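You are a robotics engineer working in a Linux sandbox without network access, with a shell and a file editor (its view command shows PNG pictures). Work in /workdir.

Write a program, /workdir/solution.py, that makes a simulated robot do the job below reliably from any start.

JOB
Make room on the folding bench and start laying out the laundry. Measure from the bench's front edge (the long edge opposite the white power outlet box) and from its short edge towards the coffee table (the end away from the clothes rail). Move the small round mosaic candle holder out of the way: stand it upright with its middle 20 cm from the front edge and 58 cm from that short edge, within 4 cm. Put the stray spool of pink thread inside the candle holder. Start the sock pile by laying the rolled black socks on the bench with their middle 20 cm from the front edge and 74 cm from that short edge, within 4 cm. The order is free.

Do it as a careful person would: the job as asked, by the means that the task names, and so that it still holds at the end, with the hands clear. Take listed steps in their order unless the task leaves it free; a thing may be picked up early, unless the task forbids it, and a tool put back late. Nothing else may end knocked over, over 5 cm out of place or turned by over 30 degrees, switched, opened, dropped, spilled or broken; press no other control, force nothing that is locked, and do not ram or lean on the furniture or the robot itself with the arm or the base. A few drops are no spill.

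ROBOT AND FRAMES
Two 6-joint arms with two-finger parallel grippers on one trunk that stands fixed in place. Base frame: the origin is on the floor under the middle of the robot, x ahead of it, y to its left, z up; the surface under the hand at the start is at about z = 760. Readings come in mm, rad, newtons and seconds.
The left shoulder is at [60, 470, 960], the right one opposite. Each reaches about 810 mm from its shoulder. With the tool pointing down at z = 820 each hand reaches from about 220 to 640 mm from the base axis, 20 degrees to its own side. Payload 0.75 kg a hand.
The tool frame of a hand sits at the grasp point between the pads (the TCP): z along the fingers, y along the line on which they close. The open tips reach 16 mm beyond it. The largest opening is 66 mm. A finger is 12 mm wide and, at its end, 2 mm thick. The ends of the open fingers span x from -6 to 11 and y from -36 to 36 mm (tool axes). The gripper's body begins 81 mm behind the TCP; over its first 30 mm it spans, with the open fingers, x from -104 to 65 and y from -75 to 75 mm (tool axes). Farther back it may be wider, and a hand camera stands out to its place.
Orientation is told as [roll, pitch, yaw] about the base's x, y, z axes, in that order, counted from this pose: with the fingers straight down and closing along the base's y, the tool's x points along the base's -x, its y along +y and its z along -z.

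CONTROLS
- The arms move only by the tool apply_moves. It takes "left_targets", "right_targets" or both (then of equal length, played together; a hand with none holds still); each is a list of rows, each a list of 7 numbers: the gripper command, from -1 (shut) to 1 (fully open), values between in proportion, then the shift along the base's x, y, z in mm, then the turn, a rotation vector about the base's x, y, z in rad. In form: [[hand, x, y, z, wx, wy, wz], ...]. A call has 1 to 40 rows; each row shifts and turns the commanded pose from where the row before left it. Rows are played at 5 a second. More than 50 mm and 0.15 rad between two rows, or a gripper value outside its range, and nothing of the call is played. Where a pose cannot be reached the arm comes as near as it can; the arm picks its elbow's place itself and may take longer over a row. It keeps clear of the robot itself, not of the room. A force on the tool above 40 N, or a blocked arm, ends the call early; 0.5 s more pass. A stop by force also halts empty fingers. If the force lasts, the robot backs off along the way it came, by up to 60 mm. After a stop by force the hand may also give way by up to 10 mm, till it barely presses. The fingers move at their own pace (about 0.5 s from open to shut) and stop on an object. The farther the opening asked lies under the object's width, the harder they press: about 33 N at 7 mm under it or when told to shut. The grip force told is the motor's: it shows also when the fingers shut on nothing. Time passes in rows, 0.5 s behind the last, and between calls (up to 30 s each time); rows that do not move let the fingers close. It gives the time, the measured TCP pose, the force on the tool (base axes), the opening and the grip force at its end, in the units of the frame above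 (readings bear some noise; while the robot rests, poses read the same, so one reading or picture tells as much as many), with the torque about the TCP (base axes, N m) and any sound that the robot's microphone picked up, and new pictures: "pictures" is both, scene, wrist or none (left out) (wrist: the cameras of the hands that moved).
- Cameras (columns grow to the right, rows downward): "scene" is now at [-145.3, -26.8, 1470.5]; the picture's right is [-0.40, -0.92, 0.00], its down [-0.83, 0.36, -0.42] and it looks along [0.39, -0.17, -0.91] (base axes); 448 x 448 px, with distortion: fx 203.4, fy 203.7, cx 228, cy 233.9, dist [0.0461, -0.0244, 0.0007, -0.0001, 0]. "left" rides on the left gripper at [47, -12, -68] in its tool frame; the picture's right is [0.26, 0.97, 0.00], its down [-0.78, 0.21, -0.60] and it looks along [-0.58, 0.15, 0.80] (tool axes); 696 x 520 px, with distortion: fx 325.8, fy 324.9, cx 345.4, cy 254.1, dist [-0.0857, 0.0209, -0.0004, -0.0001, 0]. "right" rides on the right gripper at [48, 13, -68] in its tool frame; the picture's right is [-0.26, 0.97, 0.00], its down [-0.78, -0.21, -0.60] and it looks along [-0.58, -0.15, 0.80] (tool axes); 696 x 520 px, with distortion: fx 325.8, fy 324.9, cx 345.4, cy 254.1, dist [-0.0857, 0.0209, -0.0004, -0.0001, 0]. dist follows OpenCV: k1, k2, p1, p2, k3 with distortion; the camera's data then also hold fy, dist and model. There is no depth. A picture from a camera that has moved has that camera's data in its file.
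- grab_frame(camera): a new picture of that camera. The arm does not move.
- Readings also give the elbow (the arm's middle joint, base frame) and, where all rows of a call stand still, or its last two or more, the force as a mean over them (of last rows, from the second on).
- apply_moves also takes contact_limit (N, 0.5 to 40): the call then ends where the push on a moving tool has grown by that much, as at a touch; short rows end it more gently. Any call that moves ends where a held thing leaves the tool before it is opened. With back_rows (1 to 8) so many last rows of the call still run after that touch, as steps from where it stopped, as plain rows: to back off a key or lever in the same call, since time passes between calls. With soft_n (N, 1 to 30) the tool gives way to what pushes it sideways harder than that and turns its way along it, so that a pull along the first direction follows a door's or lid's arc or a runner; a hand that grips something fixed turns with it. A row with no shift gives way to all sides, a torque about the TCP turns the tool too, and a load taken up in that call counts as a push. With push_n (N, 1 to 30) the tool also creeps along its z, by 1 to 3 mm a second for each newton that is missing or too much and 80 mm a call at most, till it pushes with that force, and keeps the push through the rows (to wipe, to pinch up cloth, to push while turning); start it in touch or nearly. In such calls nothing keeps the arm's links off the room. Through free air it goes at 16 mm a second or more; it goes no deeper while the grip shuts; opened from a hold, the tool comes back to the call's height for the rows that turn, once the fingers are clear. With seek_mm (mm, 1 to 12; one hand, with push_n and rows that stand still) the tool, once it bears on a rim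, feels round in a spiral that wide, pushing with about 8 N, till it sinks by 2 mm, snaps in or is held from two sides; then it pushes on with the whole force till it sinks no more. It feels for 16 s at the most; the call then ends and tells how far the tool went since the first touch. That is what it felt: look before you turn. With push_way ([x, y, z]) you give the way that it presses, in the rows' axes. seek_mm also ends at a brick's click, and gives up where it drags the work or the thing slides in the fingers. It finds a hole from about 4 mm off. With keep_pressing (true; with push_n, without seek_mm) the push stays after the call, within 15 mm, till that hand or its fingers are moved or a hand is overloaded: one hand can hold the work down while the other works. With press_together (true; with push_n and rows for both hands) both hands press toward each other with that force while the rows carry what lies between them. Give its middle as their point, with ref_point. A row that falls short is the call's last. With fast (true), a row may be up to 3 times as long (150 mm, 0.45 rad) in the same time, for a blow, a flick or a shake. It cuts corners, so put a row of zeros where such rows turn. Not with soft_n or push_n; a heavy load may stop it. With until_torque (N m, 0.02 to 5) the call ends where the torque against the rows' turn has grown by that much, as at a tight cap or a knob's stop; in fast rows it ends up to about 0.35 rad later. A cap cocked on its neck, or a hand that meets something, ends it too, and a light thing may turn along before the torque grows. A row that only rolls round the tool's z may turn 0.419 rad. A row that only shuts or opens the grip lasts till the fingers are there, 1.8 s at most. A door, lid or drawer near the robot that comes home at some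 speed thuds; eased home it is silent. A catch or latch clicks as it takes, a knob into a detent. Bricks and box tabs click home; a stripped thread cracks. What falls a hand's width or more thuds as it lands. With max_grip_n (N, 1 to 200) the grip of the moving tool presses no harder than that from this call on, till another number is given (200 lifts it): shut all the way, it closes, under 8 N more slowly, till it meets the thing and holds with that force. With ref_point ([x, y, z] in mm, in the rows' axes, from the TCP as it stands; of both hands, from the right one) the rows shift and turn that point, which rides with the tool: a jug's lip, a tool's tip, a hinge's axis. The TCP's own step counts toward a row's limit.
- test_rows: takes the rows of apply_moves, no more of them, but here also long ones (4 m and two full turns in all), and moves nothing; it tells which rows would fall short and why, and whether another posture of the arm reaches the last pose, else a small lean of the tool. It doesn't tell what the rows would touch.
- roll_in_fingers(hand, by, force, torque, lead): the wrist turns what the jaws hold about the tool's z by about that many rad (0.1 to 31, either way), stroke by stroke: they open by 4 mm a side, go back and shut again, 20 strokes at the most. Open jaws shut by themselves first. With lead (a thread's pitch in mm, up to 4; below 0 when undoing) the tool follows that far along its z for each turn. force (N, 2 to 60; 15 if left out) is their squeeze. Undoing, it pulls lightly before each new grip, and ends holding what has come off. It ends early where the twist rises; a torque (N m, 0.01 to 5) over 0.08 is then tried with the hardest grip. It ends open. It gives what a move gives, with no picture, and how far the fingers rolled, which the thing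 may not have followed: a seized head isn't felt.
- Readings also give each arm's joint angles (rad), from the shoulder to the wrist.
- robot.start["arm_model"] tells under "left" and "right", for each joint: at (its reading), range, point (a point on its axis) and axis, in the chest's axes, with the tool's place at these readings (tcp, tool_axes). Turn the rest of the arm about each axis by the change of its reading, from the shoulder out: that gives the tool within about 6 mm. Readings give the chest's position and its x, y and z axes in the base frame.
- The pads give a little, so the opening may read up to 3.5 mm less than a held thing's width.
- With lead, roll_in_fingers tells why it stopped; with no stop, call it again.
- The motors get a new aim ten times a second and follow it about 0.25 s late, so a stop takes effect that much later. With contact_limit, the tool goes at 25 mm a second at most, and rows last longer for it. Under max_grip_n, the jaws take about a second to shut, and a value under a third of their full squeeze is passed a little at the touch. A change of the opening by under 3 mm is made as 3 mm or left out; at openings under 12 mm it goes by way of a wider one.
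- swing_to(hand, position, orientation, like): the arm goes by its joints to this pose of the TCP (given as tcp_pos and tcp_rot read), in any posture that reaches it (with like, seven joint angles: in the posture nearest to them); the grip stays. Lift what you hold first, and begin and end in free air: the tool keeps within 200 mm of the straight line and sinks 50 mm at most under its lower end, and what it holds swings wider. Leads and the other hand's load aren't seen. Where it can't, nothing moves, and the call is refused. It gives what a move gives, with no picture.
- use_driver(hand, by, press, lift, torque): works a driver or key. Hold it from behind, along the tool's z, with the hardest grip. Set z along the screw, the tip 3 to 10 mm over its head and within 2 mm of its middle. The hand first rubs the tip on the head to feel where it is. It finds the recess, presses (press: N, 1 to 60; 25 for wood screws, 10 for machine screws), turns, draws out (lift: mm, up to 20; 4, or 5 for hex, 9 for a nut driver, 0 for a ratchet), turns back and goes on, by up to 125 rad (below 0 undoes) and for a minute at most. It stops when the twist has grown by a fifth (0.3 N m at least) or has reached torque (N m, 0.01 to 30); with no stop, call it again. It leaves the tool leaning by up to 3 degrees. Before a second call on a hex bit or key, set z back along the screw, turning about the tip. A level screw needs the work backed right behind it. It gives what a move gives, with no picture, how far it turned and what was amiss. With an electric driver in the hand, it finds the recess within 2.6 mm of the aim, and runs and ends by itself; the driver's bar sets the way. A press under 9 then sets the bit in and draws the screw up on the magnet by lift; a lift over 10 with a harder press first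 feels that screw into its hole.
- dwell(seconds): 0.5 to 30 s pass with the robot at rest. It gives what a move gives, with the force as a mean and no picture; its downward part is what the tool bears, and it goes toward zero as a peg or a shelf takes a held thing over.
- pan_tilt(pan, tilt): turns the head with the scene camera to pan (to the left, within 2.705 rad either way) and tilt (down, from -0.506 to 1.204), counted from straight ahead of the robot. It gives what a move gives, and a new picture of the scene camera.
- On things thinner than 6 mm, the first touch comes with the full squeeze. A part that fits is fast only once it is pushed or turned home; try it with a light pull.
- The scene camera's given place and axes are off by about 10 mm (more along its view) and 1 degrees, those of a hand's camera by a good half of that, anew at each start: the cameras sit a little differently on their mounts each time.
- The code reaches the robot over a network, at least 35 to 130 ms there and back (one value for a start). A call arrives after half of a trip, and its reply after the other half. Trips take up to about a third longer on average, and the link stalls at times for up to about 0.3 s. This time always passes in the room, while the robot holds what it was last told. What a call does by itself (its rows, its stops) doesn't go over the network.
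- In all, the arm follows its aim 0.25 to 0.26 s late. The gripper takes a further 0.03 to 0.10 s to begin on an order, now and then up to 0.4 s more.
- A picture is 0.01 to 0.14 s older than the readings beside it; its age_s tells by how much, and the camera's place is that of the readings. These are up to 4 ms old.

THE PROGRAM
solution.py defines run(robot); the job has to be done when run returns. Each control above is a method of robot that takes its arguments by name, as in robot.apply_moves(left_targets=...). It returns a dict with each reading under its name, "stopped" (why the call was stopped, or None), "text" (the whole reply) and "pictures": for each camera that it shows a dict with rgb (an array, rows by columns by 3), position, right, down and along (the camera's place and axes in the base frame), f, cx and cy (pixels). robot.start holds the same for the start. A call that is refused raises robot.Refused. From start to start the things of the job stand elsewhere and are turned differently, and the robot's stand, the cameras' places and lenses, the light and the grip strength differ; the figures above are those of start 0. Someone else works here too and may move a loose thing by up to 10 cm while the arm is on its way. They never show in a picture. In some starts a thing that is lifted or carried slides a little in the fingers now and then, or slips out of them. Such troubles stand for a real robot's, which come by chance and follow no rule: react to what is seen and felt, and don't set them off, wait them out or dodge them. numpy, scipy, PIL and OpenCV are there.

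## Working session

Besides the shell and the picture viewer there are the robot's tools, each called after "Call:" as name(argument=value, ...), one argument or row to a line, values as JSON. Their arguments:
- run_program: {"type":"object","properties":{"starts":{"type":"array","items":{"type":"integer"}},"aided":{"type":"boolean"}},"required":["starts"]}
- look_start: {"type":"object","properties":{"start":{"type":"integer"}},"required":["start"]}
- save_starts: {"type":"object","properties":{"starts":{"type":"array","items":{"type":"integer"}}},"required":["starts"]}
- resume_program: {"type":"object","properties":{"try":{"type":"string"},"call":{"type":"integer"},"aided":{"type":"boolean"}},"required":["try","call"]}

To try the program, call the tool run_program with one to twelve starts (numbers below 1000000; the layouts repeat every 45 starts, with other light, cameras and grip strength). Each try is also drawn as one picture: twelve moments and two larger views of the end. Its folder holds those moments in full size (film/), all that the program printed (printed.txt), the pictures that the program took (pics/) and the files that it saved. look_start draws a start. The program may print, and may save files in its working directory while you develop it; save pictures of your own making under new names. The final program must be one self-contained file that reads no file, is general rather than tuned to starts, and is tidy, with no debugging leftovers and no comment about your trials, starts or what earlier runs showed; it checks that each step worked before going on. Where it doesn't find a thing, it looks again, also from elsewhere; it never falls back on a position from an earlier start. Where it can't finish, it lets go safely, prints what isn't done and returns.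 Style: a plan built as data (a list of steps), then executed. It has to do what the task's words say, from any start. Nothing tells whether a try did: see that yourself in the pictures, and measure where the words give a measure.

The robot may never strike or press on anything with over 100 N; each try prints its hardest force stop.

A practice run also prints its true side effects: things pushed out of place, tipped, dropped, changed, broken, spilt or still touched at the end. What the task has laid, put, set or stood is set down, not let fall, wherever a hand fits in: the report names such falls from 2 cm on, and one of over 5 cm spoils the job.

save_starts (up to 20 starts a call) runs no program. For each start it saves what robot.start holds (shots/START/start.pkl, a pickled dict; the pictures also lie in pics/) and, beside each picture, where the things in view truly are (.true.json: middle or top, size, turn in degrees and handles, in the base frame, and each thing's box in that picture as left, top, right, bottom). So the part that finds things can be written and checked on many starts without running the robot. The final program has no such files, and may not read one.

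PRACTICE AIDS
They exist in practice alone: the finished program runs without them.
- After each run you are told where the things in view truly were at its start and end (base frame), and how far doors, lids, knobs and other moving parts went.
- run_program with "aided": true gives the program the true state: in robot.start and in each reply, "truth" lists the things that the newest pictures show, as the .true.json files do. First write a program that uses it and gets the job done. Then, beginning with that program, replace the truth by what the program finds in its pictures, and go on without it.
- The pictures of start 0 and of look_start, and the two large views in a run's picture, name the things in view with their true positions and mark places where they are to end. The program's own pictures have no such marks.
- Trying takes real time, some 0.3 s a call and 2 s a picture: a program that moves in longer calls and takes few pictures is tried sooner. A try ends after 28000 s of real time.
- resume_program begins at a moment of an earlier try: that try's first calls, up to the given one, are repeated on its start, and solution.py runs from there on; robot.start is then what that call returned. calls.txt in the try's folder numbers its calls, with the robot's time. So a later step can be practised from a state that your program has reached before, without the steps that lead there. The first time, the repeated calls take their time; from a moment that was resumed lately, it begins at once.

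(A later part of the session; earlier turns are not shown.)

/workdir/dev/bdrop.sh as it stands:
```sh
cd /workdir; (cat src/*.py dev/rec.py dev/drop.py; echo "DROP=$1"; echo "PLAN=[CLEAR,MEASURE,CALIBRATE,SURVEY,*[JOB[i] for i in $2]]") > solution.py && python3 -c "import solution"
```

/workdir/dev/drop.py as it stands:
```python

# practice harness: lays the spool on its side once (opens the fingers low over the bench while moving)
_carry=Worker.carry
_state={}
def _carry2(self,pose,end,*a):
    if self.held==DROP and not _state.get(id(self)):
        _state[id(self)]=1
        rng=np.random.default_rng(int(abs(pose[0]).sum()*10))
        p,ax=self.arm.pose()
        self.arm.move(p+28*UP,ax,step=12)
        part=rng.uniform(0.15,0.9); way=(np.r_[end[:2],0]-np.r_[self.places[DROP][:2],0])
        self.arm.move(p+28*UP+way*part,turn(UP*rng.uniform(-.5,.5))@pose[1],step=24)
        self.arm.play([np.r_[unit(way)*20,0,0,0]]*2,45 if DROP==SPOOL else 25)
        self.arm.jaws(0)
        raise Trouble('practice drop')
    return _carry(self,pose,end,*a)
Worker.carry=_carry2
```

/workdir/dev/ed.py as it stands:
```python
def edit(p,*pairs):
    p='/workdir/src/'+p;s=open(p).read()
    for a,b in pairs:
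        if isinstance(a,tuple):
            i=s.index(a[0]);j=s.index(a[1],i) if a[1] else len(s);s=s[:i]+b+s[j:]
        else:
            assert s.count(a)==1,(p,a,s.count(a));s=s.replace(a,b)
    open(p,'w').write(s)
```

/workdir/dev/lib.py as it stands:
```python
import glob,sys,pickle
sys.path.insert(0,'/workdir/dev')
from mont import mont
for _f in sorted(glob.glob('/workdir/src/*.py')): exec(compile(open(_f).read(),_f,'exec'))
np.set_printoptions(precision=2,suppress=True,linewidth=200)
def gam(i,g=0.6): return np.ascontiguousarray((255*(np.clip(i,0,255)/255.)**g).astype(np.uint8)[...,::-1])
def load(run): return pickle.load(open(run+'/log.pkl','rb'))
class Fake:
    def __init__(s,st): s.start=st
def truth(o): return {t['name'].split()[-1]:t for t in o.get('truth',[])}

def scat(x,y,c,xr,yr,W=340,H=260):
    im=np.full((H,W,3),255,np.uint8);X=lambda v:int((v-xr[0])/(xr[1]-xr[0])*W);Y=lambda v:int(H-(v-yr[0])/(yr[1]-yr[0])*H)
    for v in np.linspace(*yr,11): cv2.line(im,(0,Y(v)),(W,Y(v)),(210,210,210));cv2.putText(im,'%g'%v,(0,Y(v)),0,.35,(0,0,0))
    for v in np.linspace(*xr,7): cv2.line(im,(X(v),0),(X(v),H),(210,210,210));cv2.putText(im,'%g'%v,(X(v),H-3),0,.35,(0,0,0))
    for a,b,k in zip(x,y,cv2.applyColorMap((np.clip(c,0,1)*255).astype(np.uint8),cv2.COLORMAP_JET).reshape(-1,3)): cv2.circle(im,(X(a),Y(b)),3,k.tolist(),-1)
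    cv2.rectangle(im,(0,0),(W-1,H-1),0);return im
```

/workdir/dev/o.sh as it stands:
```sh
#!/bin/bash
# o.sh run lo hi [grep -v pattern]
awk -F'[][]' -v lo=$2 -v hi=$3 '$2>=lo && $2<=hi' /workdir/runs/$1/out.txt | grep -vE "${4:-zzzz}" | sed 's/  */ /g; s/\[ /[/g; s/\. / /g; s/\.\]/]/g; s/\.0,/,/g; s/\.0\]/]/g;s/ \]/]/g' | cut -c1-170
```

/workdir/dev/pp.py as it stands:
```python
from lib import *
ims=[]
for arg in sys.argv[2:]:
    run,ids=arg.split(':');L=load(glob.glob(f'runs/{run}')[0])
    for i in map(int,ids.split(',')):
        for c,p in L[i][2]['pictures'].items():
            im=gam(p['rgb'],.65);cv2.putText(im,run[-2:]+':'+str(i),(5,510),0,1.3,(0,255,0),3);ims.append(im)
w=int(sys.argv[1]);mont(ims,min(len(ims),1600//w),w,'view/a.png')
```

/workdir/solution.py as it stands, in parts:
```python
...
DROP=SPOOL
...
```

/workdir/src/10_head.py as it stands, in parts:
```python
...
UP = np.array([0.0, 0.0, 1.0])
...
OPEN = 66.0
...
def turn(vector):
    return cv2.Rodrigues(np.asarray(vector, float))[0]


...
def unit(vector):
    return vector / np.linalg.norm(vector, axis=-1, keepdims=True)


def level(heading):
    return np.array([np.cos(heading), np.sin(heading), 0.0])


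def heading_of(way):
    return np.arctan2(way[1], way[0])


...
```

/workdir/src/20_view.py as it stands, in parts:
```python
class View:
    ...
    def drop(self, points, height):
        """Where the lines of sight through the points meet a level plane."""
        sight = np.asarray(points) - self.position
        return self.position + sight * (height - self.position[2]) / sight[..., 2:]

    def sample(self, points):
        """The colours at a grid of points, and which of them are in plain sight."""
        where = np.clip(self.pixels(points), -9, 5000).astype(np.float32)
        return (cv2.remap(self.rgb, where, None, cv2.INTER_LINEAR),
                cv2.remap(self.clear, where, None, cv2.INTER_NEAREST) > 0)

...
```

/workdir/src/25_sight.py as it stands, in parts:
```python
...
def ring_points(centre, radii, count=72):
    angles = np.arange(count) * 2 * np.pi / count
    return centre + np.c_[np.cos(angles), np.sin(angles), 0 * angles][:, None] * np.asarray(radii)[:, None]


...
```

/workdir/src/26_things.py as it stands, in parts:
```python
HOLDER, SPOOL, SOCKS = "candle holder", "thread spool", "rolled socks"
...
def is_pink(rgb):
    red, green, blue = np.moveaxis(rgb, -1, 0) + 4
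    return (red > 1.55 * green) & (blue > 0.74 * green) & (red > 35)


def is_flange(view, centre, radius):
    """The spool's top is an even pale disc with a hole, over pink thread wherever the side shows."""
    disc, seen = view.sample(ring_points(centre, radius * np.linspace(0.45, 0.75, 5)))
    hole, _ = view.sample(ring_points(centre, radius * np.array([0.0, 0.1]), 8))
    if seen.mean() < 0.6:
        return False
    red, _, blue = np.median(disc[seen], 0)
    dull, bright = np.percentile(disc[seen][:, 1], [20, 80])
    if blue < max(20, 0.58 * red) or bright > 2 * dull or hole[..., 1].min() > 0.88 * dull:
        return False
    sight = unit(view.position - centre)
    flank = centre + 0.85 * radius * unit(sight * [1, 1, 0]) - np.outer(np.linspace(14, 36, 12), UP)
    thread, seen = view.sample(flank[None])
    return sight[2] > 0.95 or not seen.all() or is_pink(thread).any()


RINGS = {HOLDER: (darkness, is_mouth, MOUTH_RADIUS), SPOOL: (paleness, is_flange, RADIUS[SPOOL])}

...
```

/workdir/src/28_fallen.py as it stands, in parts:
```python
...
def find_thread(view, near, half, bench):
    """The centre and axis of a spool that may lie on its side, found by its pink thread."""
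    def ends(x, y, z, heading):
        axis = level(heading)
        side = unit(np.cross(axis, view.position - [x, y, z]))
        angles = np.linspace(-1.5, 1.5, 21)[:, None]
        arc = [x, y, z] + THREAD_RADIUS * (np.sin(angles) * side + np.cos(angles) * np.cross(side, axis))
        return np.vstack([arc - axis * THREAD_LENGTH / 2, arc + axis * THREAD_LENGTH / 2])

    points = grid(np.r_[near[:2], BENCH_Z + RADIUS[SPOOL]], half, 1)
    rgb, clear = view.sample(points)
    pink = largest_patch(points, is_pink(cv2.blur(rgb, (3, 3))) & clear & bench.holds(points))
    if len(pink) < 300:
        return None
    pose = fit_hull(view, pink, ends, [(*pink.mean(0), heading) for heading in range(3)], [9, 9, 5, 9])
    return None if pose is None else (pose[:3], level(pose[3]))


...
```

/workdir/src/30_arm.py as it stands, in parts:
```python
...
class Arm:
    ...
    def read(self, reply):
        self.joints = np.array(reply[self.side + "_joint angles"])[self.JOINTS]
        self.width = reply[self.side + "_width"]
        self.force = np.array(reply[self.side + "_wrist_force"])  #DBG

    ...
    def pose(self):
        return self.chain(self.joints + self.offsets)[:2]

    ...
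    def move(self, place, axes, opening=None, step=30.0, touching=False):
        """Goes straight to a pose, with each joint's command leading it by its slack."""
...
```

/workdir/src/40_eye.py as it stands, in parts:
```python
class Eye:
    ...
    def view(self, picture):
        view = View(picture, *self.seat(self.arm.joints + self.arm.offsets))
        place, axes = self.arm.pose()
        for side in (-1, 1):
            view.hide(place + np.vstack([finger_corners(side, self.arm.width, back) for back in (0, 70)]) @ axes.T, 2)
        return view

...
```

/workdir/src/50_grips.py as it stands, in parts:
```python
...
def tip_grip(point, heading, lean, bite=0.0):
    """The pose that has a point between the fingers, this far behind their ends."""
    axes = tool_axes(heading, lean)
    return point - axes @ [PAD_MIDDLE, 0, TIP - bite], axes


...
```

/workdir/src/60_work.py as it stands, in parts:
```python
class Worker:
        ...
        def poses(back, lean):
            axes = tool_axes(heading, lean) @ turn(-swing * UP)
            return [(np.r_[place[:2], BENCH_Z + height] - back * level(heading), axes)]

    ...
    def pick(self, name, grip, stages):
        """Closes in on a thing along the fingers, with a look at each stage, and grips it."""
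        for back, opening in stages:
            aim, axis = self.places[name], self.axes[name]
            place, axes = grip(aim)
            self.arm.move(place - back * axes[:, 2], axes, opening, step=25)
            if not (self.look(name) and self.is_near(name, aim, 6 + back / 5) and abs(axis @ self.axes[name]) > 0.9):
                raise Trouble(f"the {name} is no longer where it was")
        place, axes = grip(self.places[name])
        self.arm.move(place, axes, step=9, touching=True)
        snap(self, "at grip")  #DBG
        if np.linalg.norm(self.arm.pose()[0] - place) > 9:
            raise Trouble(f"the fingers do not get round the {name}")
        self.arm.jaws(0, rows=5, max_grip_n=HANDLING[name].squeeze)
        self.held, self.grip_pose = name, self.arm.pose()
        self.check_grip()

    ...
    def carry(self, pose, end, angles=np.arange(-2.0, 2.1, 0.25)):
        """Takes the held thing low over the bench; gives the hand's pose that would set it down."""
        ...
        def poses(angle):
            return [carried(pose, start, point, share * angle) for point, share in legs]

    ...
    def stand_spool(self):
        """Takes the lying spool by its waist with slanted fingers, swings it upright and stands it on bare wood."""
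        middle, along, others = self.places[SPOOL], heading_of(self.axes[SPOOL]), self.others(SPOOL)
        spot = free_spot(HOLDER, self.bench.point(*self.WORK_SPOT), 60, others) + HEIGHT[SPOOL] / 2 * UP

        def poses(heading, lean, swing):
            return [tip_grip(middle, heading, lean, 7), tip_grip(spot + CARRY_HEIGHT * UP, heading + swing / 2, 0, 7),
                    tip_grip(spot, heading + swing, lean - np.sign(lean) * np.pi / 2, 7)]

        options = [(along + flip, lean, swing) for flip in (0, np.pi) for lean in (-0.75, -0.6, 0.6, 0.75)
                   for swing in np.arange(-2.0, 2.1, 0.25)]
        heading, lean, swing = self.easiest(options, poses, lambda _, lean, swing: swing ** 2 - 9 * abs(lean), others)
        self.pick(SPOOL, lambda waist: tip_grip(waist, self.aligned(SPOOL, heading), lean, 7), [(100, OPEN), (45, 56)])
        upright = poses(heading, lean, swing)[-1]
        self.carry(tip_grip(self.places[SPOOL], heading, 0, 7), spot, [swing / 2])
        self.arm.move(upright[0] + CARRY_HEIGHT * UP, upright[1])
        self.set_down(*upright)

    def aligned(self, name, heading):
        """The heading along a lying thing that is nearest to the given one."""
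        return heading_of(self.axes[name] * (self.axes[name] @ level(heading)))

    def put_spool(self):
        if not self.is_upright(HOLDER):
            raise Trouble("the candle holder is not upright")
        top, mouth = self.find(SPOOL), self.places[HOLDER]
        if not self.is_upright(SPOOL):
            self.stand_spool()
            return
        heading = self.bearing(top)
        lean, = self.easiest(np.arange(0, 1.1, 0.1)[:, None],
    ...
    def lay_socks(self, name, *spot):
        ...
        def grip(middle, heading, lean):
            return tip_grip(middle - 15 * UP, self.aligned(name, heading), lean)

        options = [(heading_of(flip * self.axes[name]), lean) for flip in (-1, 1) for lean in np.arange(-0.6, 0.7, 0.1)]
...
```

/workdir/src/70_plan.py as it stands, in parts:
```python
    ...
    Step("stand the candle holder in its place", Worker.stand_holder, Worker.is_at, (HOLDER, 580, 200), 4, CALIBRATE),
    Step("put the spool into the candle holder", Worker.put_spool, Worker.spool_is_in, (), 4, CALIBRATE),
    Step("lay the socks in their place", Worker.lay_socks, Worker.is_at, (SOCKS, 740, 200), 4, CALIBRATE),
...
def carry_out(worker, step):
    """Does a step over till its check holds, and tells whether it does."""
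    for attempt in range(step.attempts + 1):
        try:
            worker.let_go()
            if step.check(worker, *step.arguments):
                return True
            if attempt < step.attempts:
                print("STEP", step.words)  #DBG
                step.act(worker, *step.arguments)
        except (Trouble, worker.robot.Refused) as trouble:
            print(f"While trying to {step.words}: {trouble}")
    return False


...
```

View /workdir/view/a.png

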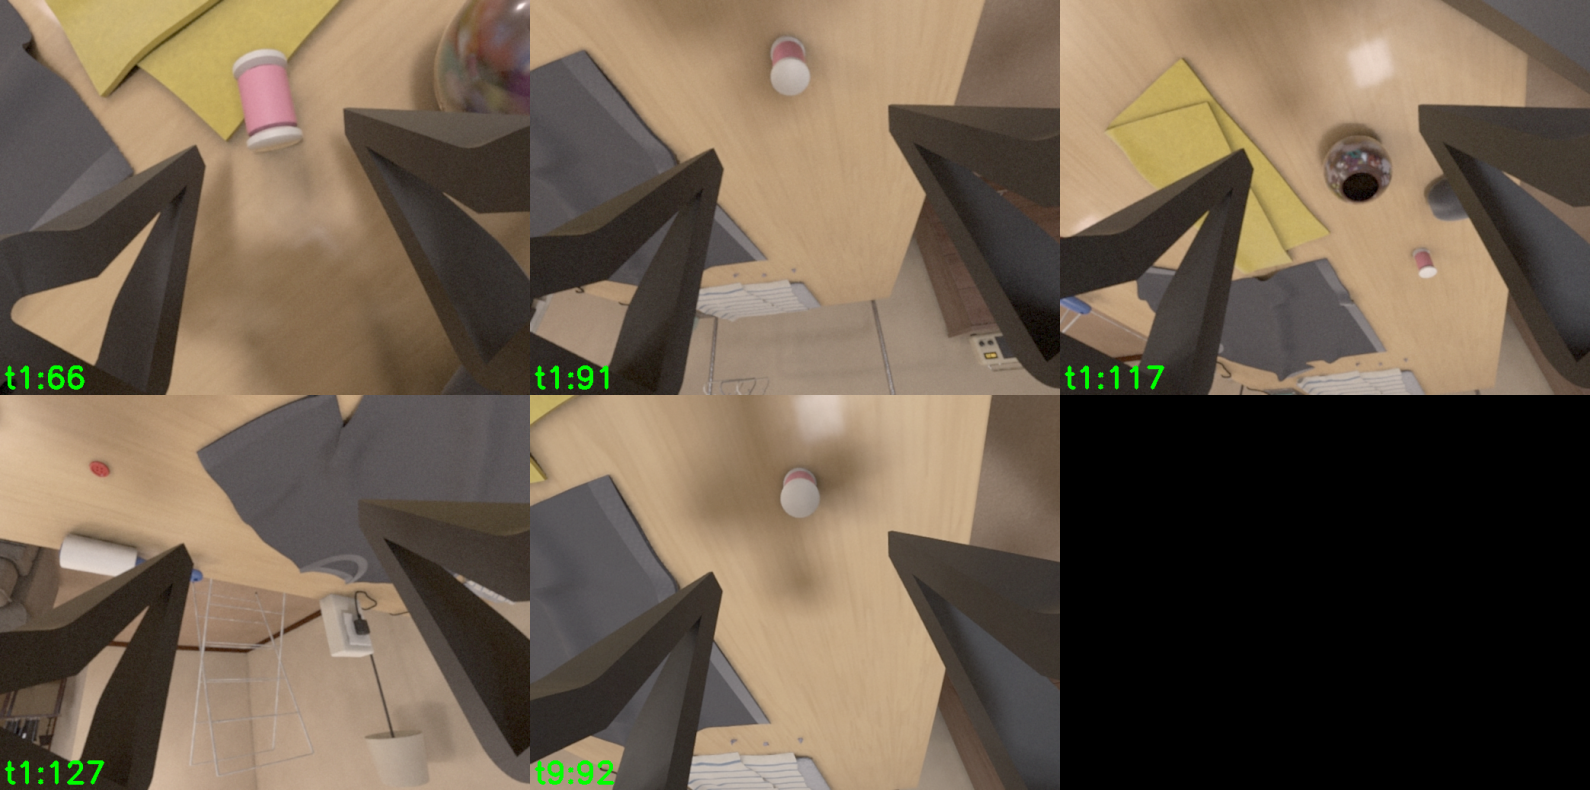

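```bash
cd /workdir && cat > /tmp/e.py <<'E'
import sys; sys.path.insert(0,'/workdir/dev')
from ed import edit
edit('26_things.py',
 (('def is_flange(','RINGS = '),'''def is_flange(view, centre, radius):
    """The spool's end is an even pale disc over pink thread; where no thread can show, a hole must vouch for it."""
    disc, seen = view.sample(ring_points(centre, radius * np.linspace(0.45, 0.75, 5)))
    if seen.mean() < 0.6:
        return False
    red, _, blue = np.median(disc[seen], 0)
    dull, bright = np.percentile(disc[seen][:, 1], [20, 80])
    if blue < max(20, 0.58 * red) or bright > 2 * dull:
        return False
    sight = unit(view.position - centre)
    flank = centre + 0.85 * radius * unit(sight * [1, 1, 0]) - np.outer(np.linspace(14, 36, 12), UP)
    thread, seen = view.sample(flank[None])
    hole = view.sample(ring_points(centre, radius * np.array([0.0, 0.1]), 8))[0][..., 1].min() < 0.88 * dull
    return (is_pink(thread) & seen).any() or hole and (sight[2] > 0.95 or not seen.all())


'''))
E
python3 /tmp/e.py; sh dev/bdrop.sh SPOOL "(0,1)"
```

```text
(no output)
```

Call:
run_program(
  starts=[1,5,9,4,6,7,8,10],
  aided=true,
)

```text
start 1: the program ran to its end; ended at 122 s after 85 calls; force stops 0; side effects: none; picture: runs/016_start1/film.png
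truly, at the start (base frame, mm): mosaic candle holder middle [426.0, 16.0, 794.0], turned 120.0 degrees; front of the bench top [354.0, -141.0, 760.0], turned -135.0 degrees; thread spool middle [524.0, -146.0, 781.0], turned -103.0 degrees; rolled socks middle [340.0, -95.0, 781.0]; washcloth middle [478.0, -391.0, 766.0], its own corners [[487.0, -224.0, 763.0], [313.0, -462.0, 763.0], [346.0, -429.0, 769.0], [580.0, -257.0, 763.0]], 59% lying open
truly, at the end (base frame, mm): mosaic candle holder middle [347.0, -247.0, 794.0], turned 91.0 degrees; front of the bench top [354.0, -141.0, 760.0], turned -135.0 degrees; thread spool middle [519.0, -195.0, 774.0], turned -154.0 degrees; rolled socks middle [340.0, -95.0, 781.0]; washcloth middle [478.0, -391.0, 766.0], its own corners [[487.0, -224.0, 763.0], [313.0, -462.0, 763.0], [346.0, -429.0, 769.0], [580.0, -257.0, 763.0]], 59% lying open

start 5: the program ran to its end; ended at 104 s after 83 calls; force stops 0; side effects: none; picture: runs/016_start5/film.png
truly, at the start (base frame, mm): mosaic candle holder middle [419.0, -172.0, 794.0], turned 106.0 degrees; front of the bench top [318.0, -177.0, 760.0], turned -135.0 degrees; thread spool middle [522.0, -205.0, 781.0], turned -133.0 degrees; rolled socks middle [304.0, -130.0, 781.0]; washcloth middle [443.0, -426.0, 766.0], its own corners [[452.0, -259.0, 763.0], [277.0, -497.0, 763.0], [311.0, -464.0, 769.0], [544.0, -292.0, 763.0]], 59% lying open
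truly, at the end (base frame, mm): mosaic candle holder middle [310.0, -288.0, 794.0], turned 120.0 degrees; front of the bench top [318.0, -177.0, 760.0], turned -135.0 degrees; thread spool middle [469.0, -181.0, 774.0], turned 163.0 degrees; rolled socks middle [304.0, -130.0, 781.0]; washcloth middle [443.0, -426.0, 766.0], its own corners [[452.0, -259.0, 763.0], [277.0, -497.0, 763.0], [311.0, -464.0, 769.0], [544.0, -292.0, 763.0]], 59% lying open

start 9: the program ran to its end; ended at 114 s after 92 calls; force stops 0; side effects: none; picture: runs/016_start9/film.png
truly, at the start (base frame, mm): mosaic candle holder middle [366.0, -117.0, 794.0], turned 162.0 degrees; front of the bench top [283.0, -212.0, 760.0], turned -135.0 degrees; thread spool middle [611.0, -99.0, 781.0], turned -101.0 degrees; rolled socks middle [269.0, -166.0, 781.0]; washcloth middle [407.0, -461.0, 766.0], its own corners [[416.0, -295.0, 763.0], [242.0, -533.0, 763.0], [276.0, -499.0, 769.0], [509.0, -328.0, 763.0]], 59% lying open
truly, at the end (base frame, mm): mosaic candle holder middle [231.0, -368.0, 794.0], turned 137.0 degrees; front of the bench top [283.0, -212.0, 760.0], turned -135.0 degrees; thread spool middle [231.0, -368.0, 780.0], turned 123.0 degrees; rolled socks middle [269.0, -166.0, 781.0]; washcloth middle [407.0, -461.0, 766.0], its own corners [[416.0, -295.0, 763.0], [242.0, -533.0, 763.0], [276.0, -499.0, 769.0], [509.0, -328.0, 763.0]], 59% lying open

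start 4: the program ran to its end; ended at 110 s after 90 calls; force stops 0; side effects: none; picture: runs/016_start4/film.png
truly, at the start (base frame, mm): mosaic candle holder middle [436.0, 2.0, 794.0], turned 16.0 degrees; front of the bench top [247.0, -247.0, 760.0], turned -135.0 degrees; thread spool middle [536.0, -158.0, 781.0], turned 84.0 degrees; rolled socks middle [234.0, -201.0, 781.0]; washcloth middle [372.0, -497.0, 766.0], its own corners [[381.0, -330.0, 763.0], [207.0, -568.0, 763.0], [240.0, -535.0, 769.0], [474.0, -363.0, 763.0]], 59% lying open
truly, at the end (base frame, mm): mosaic candle holder middle [249.0, -346.0, 794.0], turned 39.0 degrees; front of the bench top [247.0, -247.0, 760.0], turned -135.0 degrees; thread spool middle [250.0, -345.0, 786.0], turned 98.0 degrees; rolled socks middle [234.0, -201.0, 781.0]; washcloth middle [372.0, -497.0, 766.0], its own corners [[381.0, -330.0, 763.0], [207.0, -568.0, 763.0], [240.0, -535.0, 769.0], [474.0, -363.0, 763.0]], 59% lying open

start 6: the program ran to its end; ended at 172 s after 136 calls; force stops 0; side effects: none; picture: runs/016_start6/film.png
truly, at the start (base frame, mm): mosaic candle holder middle [433.0, -123.0, 794.0], turned 70.0 degrees; front of the bench top [318.0, -177.0, 760.0], turned -135.0 degrees; thread spool middle [552.0, -165.0, 781.0], turned -106.0 degrees; rolled socks middle [304.0, -130.0, 781.0]; washcloth middle [443.0, -426.0, 766.0], its own corners [[452.0, -259.0, 763.0], [277.0, -497.0, 763.0], [311.0, -464.0, 769.0], [544.0, -292.0, 763.0]], 59% lying open
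truly, at the end (base frame, mm): mosaic candle holder middle [228.0, -247.0, 794.0], turned 53.0 degrees; front of the bench top [318.0, -177.0, 760.0], turned -135.0 degrees; thread spool middle [226.0, -248.0, 786.0], turned -136.0 degrees; rolled socks middle [304.0, -130.0, 781.0]; washcloth middle [443.0, -426.0, 766.0], its own corners [[452.0, -259.0, 763.0], [277.0, -497.0, 763.0], [311.0, -464.0, 769.0], [544.0, -292.0, 763.0]], 59% lying open

start 7: the program ran to its end; ended at 106 s after 91 calls; force stops 0; side effects: none; picture: runs/016_start7/film.png
truly, at the start (base frame, mm): mosaic candle holder middle [515.0, -86.0, 794.0], turned 8.0 degrees; front of the bench top [389.0, -177.0, 760.0], turned -135.0 degrees; thread spool middle [636.0, -149.0, 781.0], turned 20.0 degrees; rolled socks middle [375.0, -130.0, 781.0]; washcloth middle [513.0, -426.0, 766.0], its own corners [[523.0, -259.0, 763.0], [348.0, -497.0, 763.0], [382.0, -464.0, 769.0], [615.0, -292.0, 763.0]], 59% lying open
truly, at the end (base frame, mm): mosaic candle holder middle [393.0, -286.0, 794.0], turned -32.0 degrees; front of the bench top [389.0, -177.0, 760.0], turned -135.0 degrees; thread spool middle [392.0, -286.0, 786.0], turned 22.0 degrees; rolled socks middle [375.0, -130.0, 781.0]; washcloth middle [513.0, -426.0, 766.0], its own corners [[523.0, -259.0, 763.0], [348.0, -497.0, 763.0], [382.0, -464.0, 769.0], [615.0, -292.0, 763.0]], 59% lying open

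start 8: the program ran to its end; ended at 114 s after 93 calls; force stops 0; side effects: none; picture: runs/016_start8/film.png
truly, at the start (base frame, mm): mosaic candle holder middle [542.0, -11.0, 794.0], turned 99.0 degrees; front of the bench top [318.0, -177.0, 760.0], turned -135.0 degrees; thread spool middle [508.0, -192.0, 781.0], turned 136.0 degrees; rolled socks middle [304.0, -130.0, 781.0]; washcloth middle [443.0, -426.0, 766.0], its own corners [[452.0, -259.0, 763.0], [277.0, -497.0, 763.0], [311.0, -464.0, 769.0], [544.0, -292.0, 763.0]], 59% lying open
truly, at the end (base frame, mm): mosaic candle holder middle [324.0, -278.0, 794.0], turned 19.0 degrees; front of the bench top [318.0, -177.0, 760.0], turned -135.0 degrees; thread spool middle [325.0, -279.0, 786.0], turned 109.0 degrees; rolled socks middle [304.0, -130.0, 781.0]; washcloth middle [443.0, -426.0, 766.0], its own corners [[452.0, -259.0, 763.0], [277.0, -497.0, 763.0], [311.0, -464.0, 769.0], [544.0, -292.0, 763.0]], 59% lying open

start 10: the program ran to its end; ended at 118 s after 84 calls; force stops 0; side effects: none; picture: runs/016_start10/film.png
truly, at the start (base frame, mm): mosaic candle holder middle [426.0, -2.0, 794.0], turned -145.0 degrees; front of the bench top [283.0, -212.0, 760.0], turned -135.0 degrees; thread spool middle [547.0, -150.0, 781.0], turned 33.0 degrees; rolled socks middle [269.0, -166.0, 781.0]; washcloth middle [407.0, -461.0, 766.0], its own corners [[417.0, -295.0, 763.0], [242.0, -533.0, 763.0], [276.0, -499.0, 769.0], [509.0, -327.0, 763.0]], 59% lying open
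truly, at the end (base frame, mm): mosaic candle holder middle [278.0, -317.0, 794.0], turned -113.0 degrees; front of the bench top [283.0, -212.0, 760.0], turned -135.0 degrees; thread spool middle [516.0, -227.0, 776.0], turned 32.0 degrees; rolled socks middle [269.0, -166.0, 781.0]; washcloth middle [407.0, -461.0, 766.0], its own corners [[417.0, -295.0, 763.0], [242.0, -533.0, 763.0], [276.0, -499.0, 769.0], [509.0, -327.0, 763.0]], 59% lying open
```

```bash
cd /workdir; grep -HE "While|done" runs/016_*/out.txt | sed 's/While trying to//; s/put the spool into the candle holder/SPOOL/' | cut -c6-170; bash dev/o.sh 016_start1 54 70 "move|note|edge"; bash dev/o.sh 016_start5 58 68 "move|note|edge"; bash dev/o.sh 016_start10 58 68 "move|note|edge"
```

```text
016_start1/out.txt:[15]  stand the candle holder in its place: the candle holder is no longer where it was
016_start1/out.txt:[60]  SPOOL: practice drop
016_start1/out.txt:[68]  SPOOL: the thread spool is no longer where it was
016_start1/out.txt:[75]  SPOOL: the thread spool is no longer where it was
016_start1/out.txt:[82]  SPOOL: the thread spool is no longer where it was
016_start1/out.txt:[85] Not done: SPOOL
016_start10/out.txt:[56]  SPOOL: practice drop
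016_start10/out.txt:[64]  SPOOL: the thread spool is no longer where it was
016_start10/out.txt:[72]  SPOOL: the thread spool is no longer where it was
016_start10/out.txt:[81]  SPOOL: the thread spool is no longer where it was
016_start10/out.txt:[84] Not done: SPOOL
016_start4/out.txt:[54]  SPOOL: practice drop
016_start4/out.txt:[90] All done.
016_start5/out.txt:[58]  SPOOL: practice drop
016_start5/out.txt:[66]  SPOOL: the thread spool is no longer where it was
016_start5/out.txt:[73]  SPOOL: the thread spool is no longer where it was
016_start5/out.txt:[80]  SPOOL: the thread spool is no longer where it was
016_start5/out.txt:[83] Not done: SPOOL
016_start6/out.txt:[56]  SPOOL: practice drop
016_start6/out.txt:[70]  SPOOL: the thread spool is no longer where it was
016_start6/out.txt:[136] All done.
016_start7/out.txt:[55]  SPOOL: practice drop
016_start7/out.txt:[91] All done.
016_start8/out.txt:[57]  SPOOL: practice drop
016_start8/out.txt:[93] All done.
016_start9/out.txt:[56]  SPOOL: practice drop
016_start9/out.txt:[92] All done.
[55] SNAP at grip w 47.8 tcp [523 -145 813] ([347, -247, 794], 0) ([524, -146, 781], 0) ([340, -95, 781], None)
[56] in hand [4.46 -2.26 11.7]
[60] While trying to put the spool into the candle holder: practice drop
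[61] SNAP mishap w 0.0 tcp [468 -181 842] ([347, -247, 794], 0) ([519, -195, 774], 90) ([340, -95, 781], None)
[62] easiest [0 0] 0.0
[64] seen ('candle holder', ([347., -249., 828]), ([0., -2]))
[64] STEP put the spool into the candle holder
[64] easiest [0 0] 0.0
[66] hull [515.39 -196.87 782.02 2.04] [0.34 0.88 1.57] -0.18 [-0.45 0.1 1.58 0]
[66] seen ('thread spool', ([515., -197., 782]), ([-4., -2]), ([-0.45, 0.89, 0]))
[66] easiest [5.18 0.75 -0.25] 5.2
[68] hull [536.68 -236.82 746.12 -1.11] [1.24 1.97 3.1] -0.17 [1.42 -3.18 -5.6 -0.12]
[68] seen
[68] While trying to put the spool into the candle holder: the thread spool is no longer where it was
[69] easiest [0 0] 0.0
[58] While trying to put the spool into the candle holder: practice drop
[59] SNAP mishap w 0.0 tcp [421 -241 841] ([310, -288, 794], 0) ([469, -181, 774], 90) ([304, -130, 781], None)
[60] easiest [0 0] 0.0
[62] seen ('candle holder', ([313., -285., 828]), ([3., 3]))
[62] STEP put the spool into the candle holder
[62] easiest [0 0] 0.0
[64] hull [473.35 -174.2 768.94 1.21] [0.27 0.76 1.17] 0.03 [0.17 -0.06 -1.03 0.02]
[64] seen ('thread spool', ([473., -174., 769]), ([4., 7]), ([0.35, 0.94, 0]))
[64] easiest [1.21 0.75 1.25] -1.0
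[66] hull [491.83 -137.09 751.23 1.18] [0.88 2.25 2.65] -0.1 [1.61 2.82 -4.57 0.02]
[66] seen
[66] While trying to put the spool into the candle holder: the thread spool is no longer where it was
[67] easiest [0 0] 0.0
[58] easiest [0 0] 0.0
[60] seen ('candle holder', ([279., -319., 828]), ([1., -2]))
[60] STEP put the spool into the candle holder
[60] easiest [0 0] 0.0
[62] hull [508.31 -225.02 790.45 2.2] [0.28 0.71 1.05] -0.16 [-1.06 0.15 3.27 0.02]
[62] seen ('thread spool', ([508., -225., 790]), ([-8., 2]), ([-0.58, 0.81, 0]))
[62] easiest [5.34 0.75 0.25] -4.6
[64] hull [527.03 -243.63 763.7 2.13] [1.08 1.82 2.78] -0.04 [0.36 -0.62 -2.08 0.01]
[64] seen ('thread spool', ([527., -244., 764]), ([11., -17]), ([-0.53, 0.85, 0]))
[64] While trying to put the spool into the candle holder: the thread spool is no longer where it was
[64] easiest [0 0] 0.0
[66] seen ('candle holder', ([279., -318., 828]), ([1., -1]))
[66] STEP put the spool into the candle holder
[66] easiest [18.24 0] 0.2
[68] hull [511.4 -227.73 790.4 2.17] [0.25 0.75 1.06] -0.14 [-0.5 -0.38 3.26 0.02]
[68] seen ('thread spool', ([511., -228., 790]), ([-5., -1]), ([-0.56, 0.83, 0]))
[68] easiest [5.31 0.75 0.25] -4.6
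```

```bash
cd /workdir && bash dev/o.sh 016_start9 50 92 "move|note|edge|easiest"; bash dev/o.sh 016_start6 50 136 "move|note|edge|easiest"
```

```text
[51] SNAP at grip w 48.0 tcp [604 -96 814] ([278, -314, 794], 0) ([611, -99, 781], 0) ([269, -166, 781], None)
[52] in hand [4.37 -1.03 12.1]
[56] While trying to put the spool into the candle holder: practice drop
[57] SNAP mishap w 0.0 tcp [522 -148 846] ([278, -314, 794], 0) ([561, -129, 781], 0) ([269, -166, 781], None)
[60] seen ('candle holder', ([230., -368., 828]), ([-1., -0]))
[60] STEP put the spool into the candle holder
[62] seen ('thread spool', ([558., -126., 801]), ([-3., 3]))
[64] seen ('thread spool', ([555., -127., 801]), ([-6., 2]))
[66] seen ('thread spool', ([556., -126., 801]), ([-5., 3]))
[68] SNAP at grip w 47.6 tcp [557 -126 813] ([231, -368, 794], 0) ([561, -129, 781], 0) ([269, -166, 781], None)
[69] in hand [5.38 0.62 10.21]
[69] route [427.56 -221.88 801] 28.0
[71] SNAP lifted w 26.5 tcp [557 -126 841] ([231, -368, 794], 0) ([561, -130, 810], 0) ([269, -166, 781], None)
[74] SNAP carried w 26.5 tcp [301 -318 836] ([231, -368, 794], 0) ([303, -319, 805], 0) ([269, -166, 781], None)
[77] seen ('candle holder', ([230., -369., 828]), ([-1., -1]))
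[79] SNAP over w 26.5 tcp [232 -370 899] ([231, -368, 794], 0) ([233, -371, 867], 1) ([269, -166, 781], None)
[85] SNAP in w 26.5 tcp [231 -369 849] ([231, -368, 794], 0) ([232, -369, 817], 1) ([269, -166, 781], None)
[89] SNAP released w 18.5 tcp [230 -370 848] ([231, -368, 794], 0) ([231, -368, 780], 87) ([269, -166, 781], None)
[92] seen ('candle holder', ([230., -369., 828]), ([-1., -1]))
[92] All done.
[51] SNAP at grip w 47.7 tcp [554 -157 813] ([308, -283, 794], 0) ([552, -165, 781], 0) ([304, -130, 781], None)
[52] in hand [3.68 -0.03 10.88]
[56] While trying to put the spool into the candle holder: practice drop
[57] SNAP mishap w 0.0 tcp [453 -209 841] ([308, -283, 794], 0) ([450, -168, 774], 90) ([304, -130, 781], None)
[60] seen
[62] seen ('thread spool', ([426., -167., 801]), ([-24., 1])) ('candle holder', ([233., -243., 828]), ([5., 4]))
[64] seen ('rolled socks', ([303., -131., 783]), ([-1., -1])) ('candle holder', ([233., -244., 828]), ([5., 3]))
[64] STEP put the spool into the candle holder
[66] hull [448.47 -161.7 785.87 2.41] [0.2 0.51 0.87] -0.14 [-0.61 -0.12 2.35 0.05]
[66] seen ('thread spool', ([448., -162., 786]), ([-2., 6]), ([-0.74, 0.67, 0]))
[68] hull [454.88 -160.94 774.22 2.41] [0.43 0.72 0.94] -0.07 [-0.25 0.22 0.02 0.05]
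[68] seen ('thread spool', ([455., -161., 774]), ([5., 7]), ([-0.74, 0.67, 0]))
[70] seen ('thread spool', ([452., -162., 801]), ([2., 6]))
[70] While trying to put the spool into the candle holder: the thread spool is no longer where it was
[73] seen ('rolled socks', ([303., -131., 783]), ([-1., -1])) ('candle holder', ([233., -244., 828]), ([5., 3]))
[73] STEP put the spool into the candle holder
[75] hull [450.95 -161.68 786.32 2.35] [0.37 0.62 1.23] -0.17 [-0.45 -0.1 2.44 0.04]
[75] seen ('thread spool', ([451., -162., 786]), ([1., 6]), ([-0.71, 0.71, 0]))
[77] hull [454.76 -161.56 773.71 2.41] [0.51 0.81 0.91] -0.06 [-0.22 0.18 -0.08 0.05]
[77] seen ('thread spool', ([455., -162., 774]), ([5., 6]), ([-0.74, 0.67, 0]))
[79] hull [452.91 -159.6 777.33 2.41] [0.19 0.48 0.71] -0.07 [-0.34 0.25 0.65 0.05]
[79] seen ('thread spool', ([453., -160., 777]), ([3., 8]), ([-0.75, 0.67, 0]))
[81] SNAP at grip w 55.9 tcp [448 -154 781] ([228, -247, 794], 0) ([450, -168, 774], 90) ([304, -130, 781], None)
[82] route [441.68 -124.81 777.33] 28.0
[84] SNAP lifted w 21.5 tcp [451 -156 816] ([228, -247, 794], 0) ([453, -170, 811], 90) ([304, -130, 781], None)
[87] SNAP carried w 21.5 tcp [427 -88 815] ([228, -247, 794], 0) ([425, -97, 805], 46) ([304, -130, 781], None)
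[97] SNAP down w 21.5 tcp [434 -93 789] ([228, -247, 794], 0) ([427, -95, 782], 1) ([304, -130, 781], None)
[99] SNAP open w 44.4 tcp [434 -93 790] ([228, -247, 794], 0) ([426, -95, 781], 0) ([304, -130, 781], None)
[101] SNAP backed w 44.4 tcp [443 -109 800] ([228, -247, 794], 0) ([426, -95, 781], 0) ([304, -130, 781], None)
[104] seen ('thread spool', ([428., -89., 801]), ([2., 6])) ('rolled socks', ([303., -132., 783]), ([-1., -2])) ('candle holder', ([233., -244., 828]), ([5., 3]))
[104] STEP put the spool into the candle holder
[106] seen ('thread spool', ([428., -87., 801]), ([2., 8]))
[108] seen ('thread spool', ([427., -88., 801]), ([1., 7]))
[110] seen ('thread spool', ([427., -88., 801]), ([1., 7]))
[112] SNAP at grip w 48.1 tcp [429 -86 810] ([228, -247, 794], 0) ([426, -95, 781], 0) ([304, -130, 781], None)
[113] in hand [3.77 1.41 9.44]
[113] route [331.51 -187.99 801] 28.0
[115] SNAP lifted w 26.6 tcp [429 -89 838] ([228, -247, 794], 0) ([426, -99, 809], 0) ([304, -130, 781], None)
[118] SNAP carried w 26.6 tcp [301 -187 836] ([228, -247, 794], 0) ([295, -194, 807], 0) ([304, -130, 781], None)
[121] seen ('candle holder', ([233., -244., 828]), ([5., 3]))
[123] SNAP over w 26.6 tcp [235 -242 898] ([228, -247, 794], 0) ([229, -248, 868], 0) ([304, -130, 781], None)
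[129] SNAP in w 26.6 tcp [235 -239 843] ([228, -247, 794], 0) ([229, -245, 813], 0) ([304, -130, 781], None)
[133] SNAP released w 18.5 tcp [236 -240 844] ([228, -247, 794], 0) ([226, -248, 786], 0) ([304, -130, 781], None)
[136] seen ('rolled socks', ([302., -131., 783]), ([-2., -1])) ('candle holder', ([233., -243., 828]), ([5., 4]))
[136] All done.
```

```bash
cd /workdir && python3 dev/pp.py 530 016_start6:62,70,66 016_start1:68 016_start5:66 016_start9:92; cat dev/vw.py dev/t36.py
```

```text
from lib import *
import re,builtins,json
def truebench(T): return Bench(*(np.array(T['bench']['top'])-660*level(np.pi/4)-130*level(-np.pi/4))[:2],np.pi/4)
def views(run):
    L=load(run);a=Arm(Fake(L[0][2]),'right');txt=open(run+'/out.txt').read()
    m=re.findall(r'note .*?\] \[([^\]]*)\] \[',txt)
    if not m: return
    a.offsets=np.radians([float(x) for x in m[-1].split()])
    T={};e=None
    for i,(n,k,o) in enumerate(L):
        T.update(truth(o))
        if 'right_width' in o:a.read(o)
        if not i or 'right' not in o['pictures']:continue
        if e is None:
            e=Eye(a,truebench(T) if T else None);e.find_mount([o['pictures']['right']])
        yield i,a,e.view(o['pictures']['right']),dict(T),e.bench
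def stored(f):
    for run,i,d,T,b in pickle.load(open(f,'rb')):
        v=View.__new__(View);v.__dict__=dict(d,rgb=d['rgb'].astype(np.float32));B=Bench.__new__(Bench);B.__dict__=b
        yield run,i,v,T,B
def window(view):
    near = view.drop(view.position + view.rays([view.lens[0, 2], 150])[0], BENCH_Z + 40)
    return near,min(1.2 * np.linalg.norm(near - view.position), 320)
from vw import *
N={HOLDER:[0,0],SPOOL:[0,0]}
for run in sorted(glob.glob(f'runs/{sys.argv[1]}_*')):
    for i,a,v,T,B in views(run):
      for name in RINGS:
        t=T.get(name.split()[-1])
        if not t or t['tilt']>3 or t['foot_top_z'][0]>761 or a.width<14: continue
        c=np.array(t['centre']);c[2]=760+HEIGHT[name];sh,ok,rad=RINGS[name];d=np.linalg.norm(c-v.position)
        vis=v.sample(ring_points(c,[rad*1.3]))[1].mean()
        if d>300 or vis<.97 or 17.3<a.width<28: continue
        N[name][0]+=1
        if find_top(v,name,c,30,B) is None:
            N[name][1]+=1
            print(run[9:],i,name,int(d),a.width,[(round(f[1],1),round(f[2],2),bool(ok(v,*f[:2]))) for f in (fit_ring(v,sh,g,rad) for g in ring_candidates(v,sh,c,30,rad)[:2])].__repr__().replace('np.float64',''))
print(N)
```

View /workdir/view/a.png

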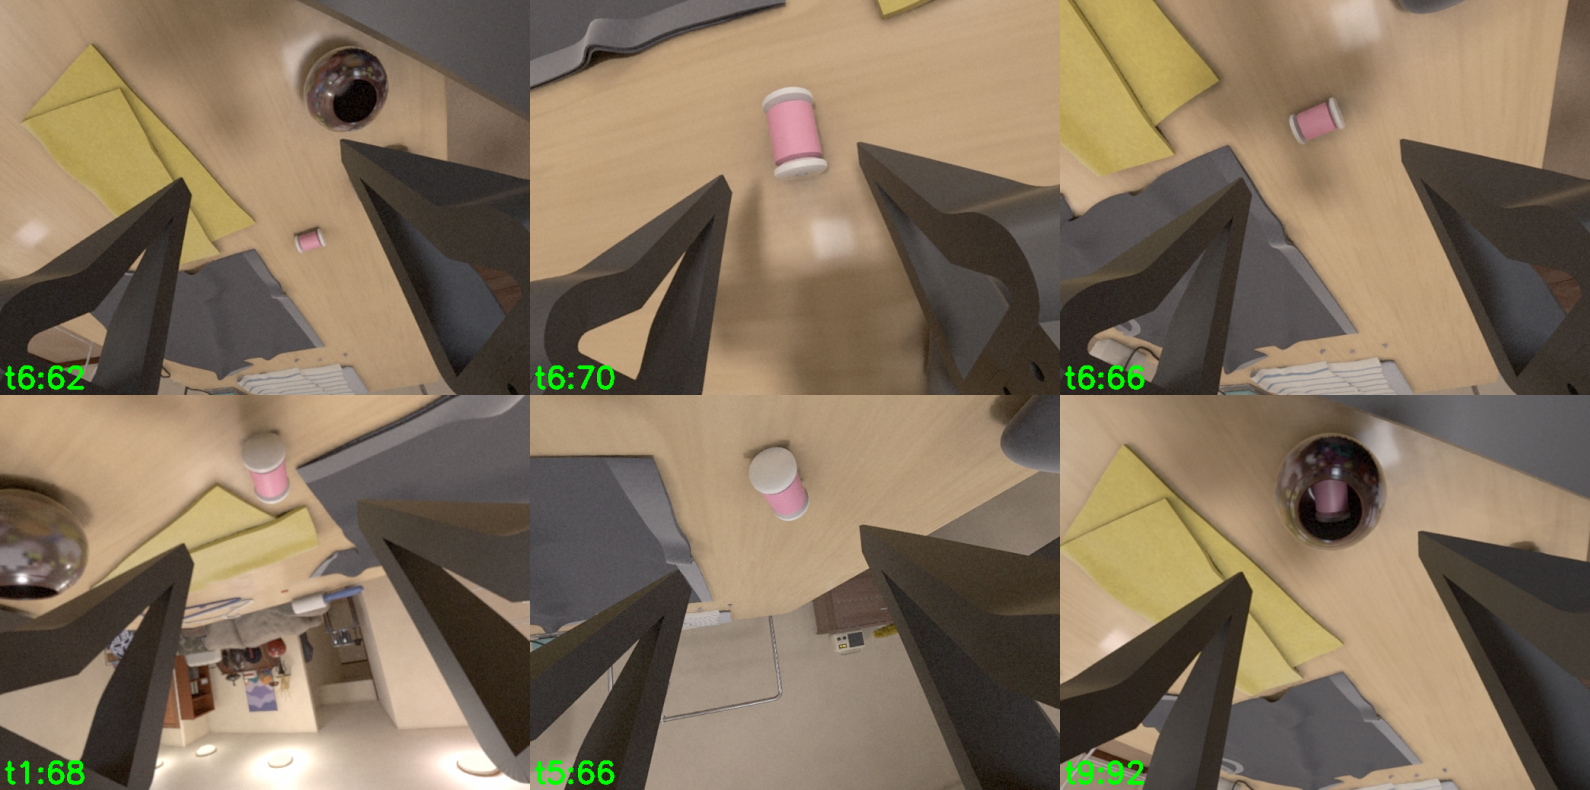

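```bash
cd /workdir && cat > /tmp/e.py <<'E'
import sys; sys.path.insert(0,'/workdir/dev')
from ed import edit
edit('26_things.py',
 ('''    red, _, blue = np.median(disc[seen], 0)
    dull, bright = np.percentile(disc[seen][:, 1], [20, 80])
    if blue < max(20, 0.58 * red) or bright > 2 * dull:
''','''    red, green, blue = np.median(disc[seen], 0)
    dull, bright = np.percentile(disc[seen][:, 1], [20, 80])
    if blue < max(20, 0.58 * red) or green < 0.68 * red or bright > 2 * dull:
'''))
edit('28_fallen.py',
 ('[(*pink.mean(0), heading) for heading in range(3)], [9, 9, 5, 9])','[(*pink.mean(0), heading) for heading in range(3)], [9, 9, 6, 9])'),
 ('    return None if pose is None else (pose[:3], level(pose[3]))','    return None if pose is None else (view.drop(pose[:3], pink[0, 2]), level(pose[3]))'))
edit('60_work.py',
 ('''        self.pick(SPOOL, lambda waist: tip_grip(waist, self.aligned(SPOOL, heading), lean, 7), [(100, OPEN), (45, 56)])
        upright = poses(heading, lean, swing)[-1]
        self.carry(tip_grip(self.places[SPOOL], heading, 0, 7), spot, [swing / 2])
''','''        (place, axes), _, upright = poses(heading, lean, swing)
        for back in (100, 25):
            self.arm.move(place - back * axes[:, 2], axes, step=25)
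        self.grasp(SPOOL, place, axes)
        self.carry(tip_grip(middle, heading, 0, 7), spot, [swing / 2])
'''),
 ('''        place, axes = grip(self.places[name])
        self.arm.move(place, axes, step=9, touching=True)
''','''        self.grasp(name, *grip(self.places[name]))

    def grasp(self, name, place, axes):
        self.arm.move(place, axes, step=9, touching=True)
'''),
 (('    def aligned(self','    def put_spool'),''),
 ('''            return tip_grip(middle - 15 * UP, self.aligned(name, heading), lean)
''','''            along = self.axes[name] * (self.axes[name] @ level(heading))
            return tip_grip(middle - 15 * UP, heading_of(along), lean)
'''))
E
python3 /tmp/e.py
python3 - <<'E'
p='/workdir/dev/drop.py';s=open(p).read()
s=s.replace("turn(UP*rng.uniform(-.5,.5))@pose[1]","turn(level(rng.uniform(0,6.3))*(.55 if DROP==SPOOL else 0))@turn(UP*rng.uniform(-.5,.5))@pose[1]")
open(p,'w').write(s)
E
sh dev/bdrop.sh SPOOL "(0,1,0)"; python3 dev/t36.py 012 | grep -v hull | tail -20
```

```text
{'candle holder': [96, 0], 'thread spool': [152, 0]}
```

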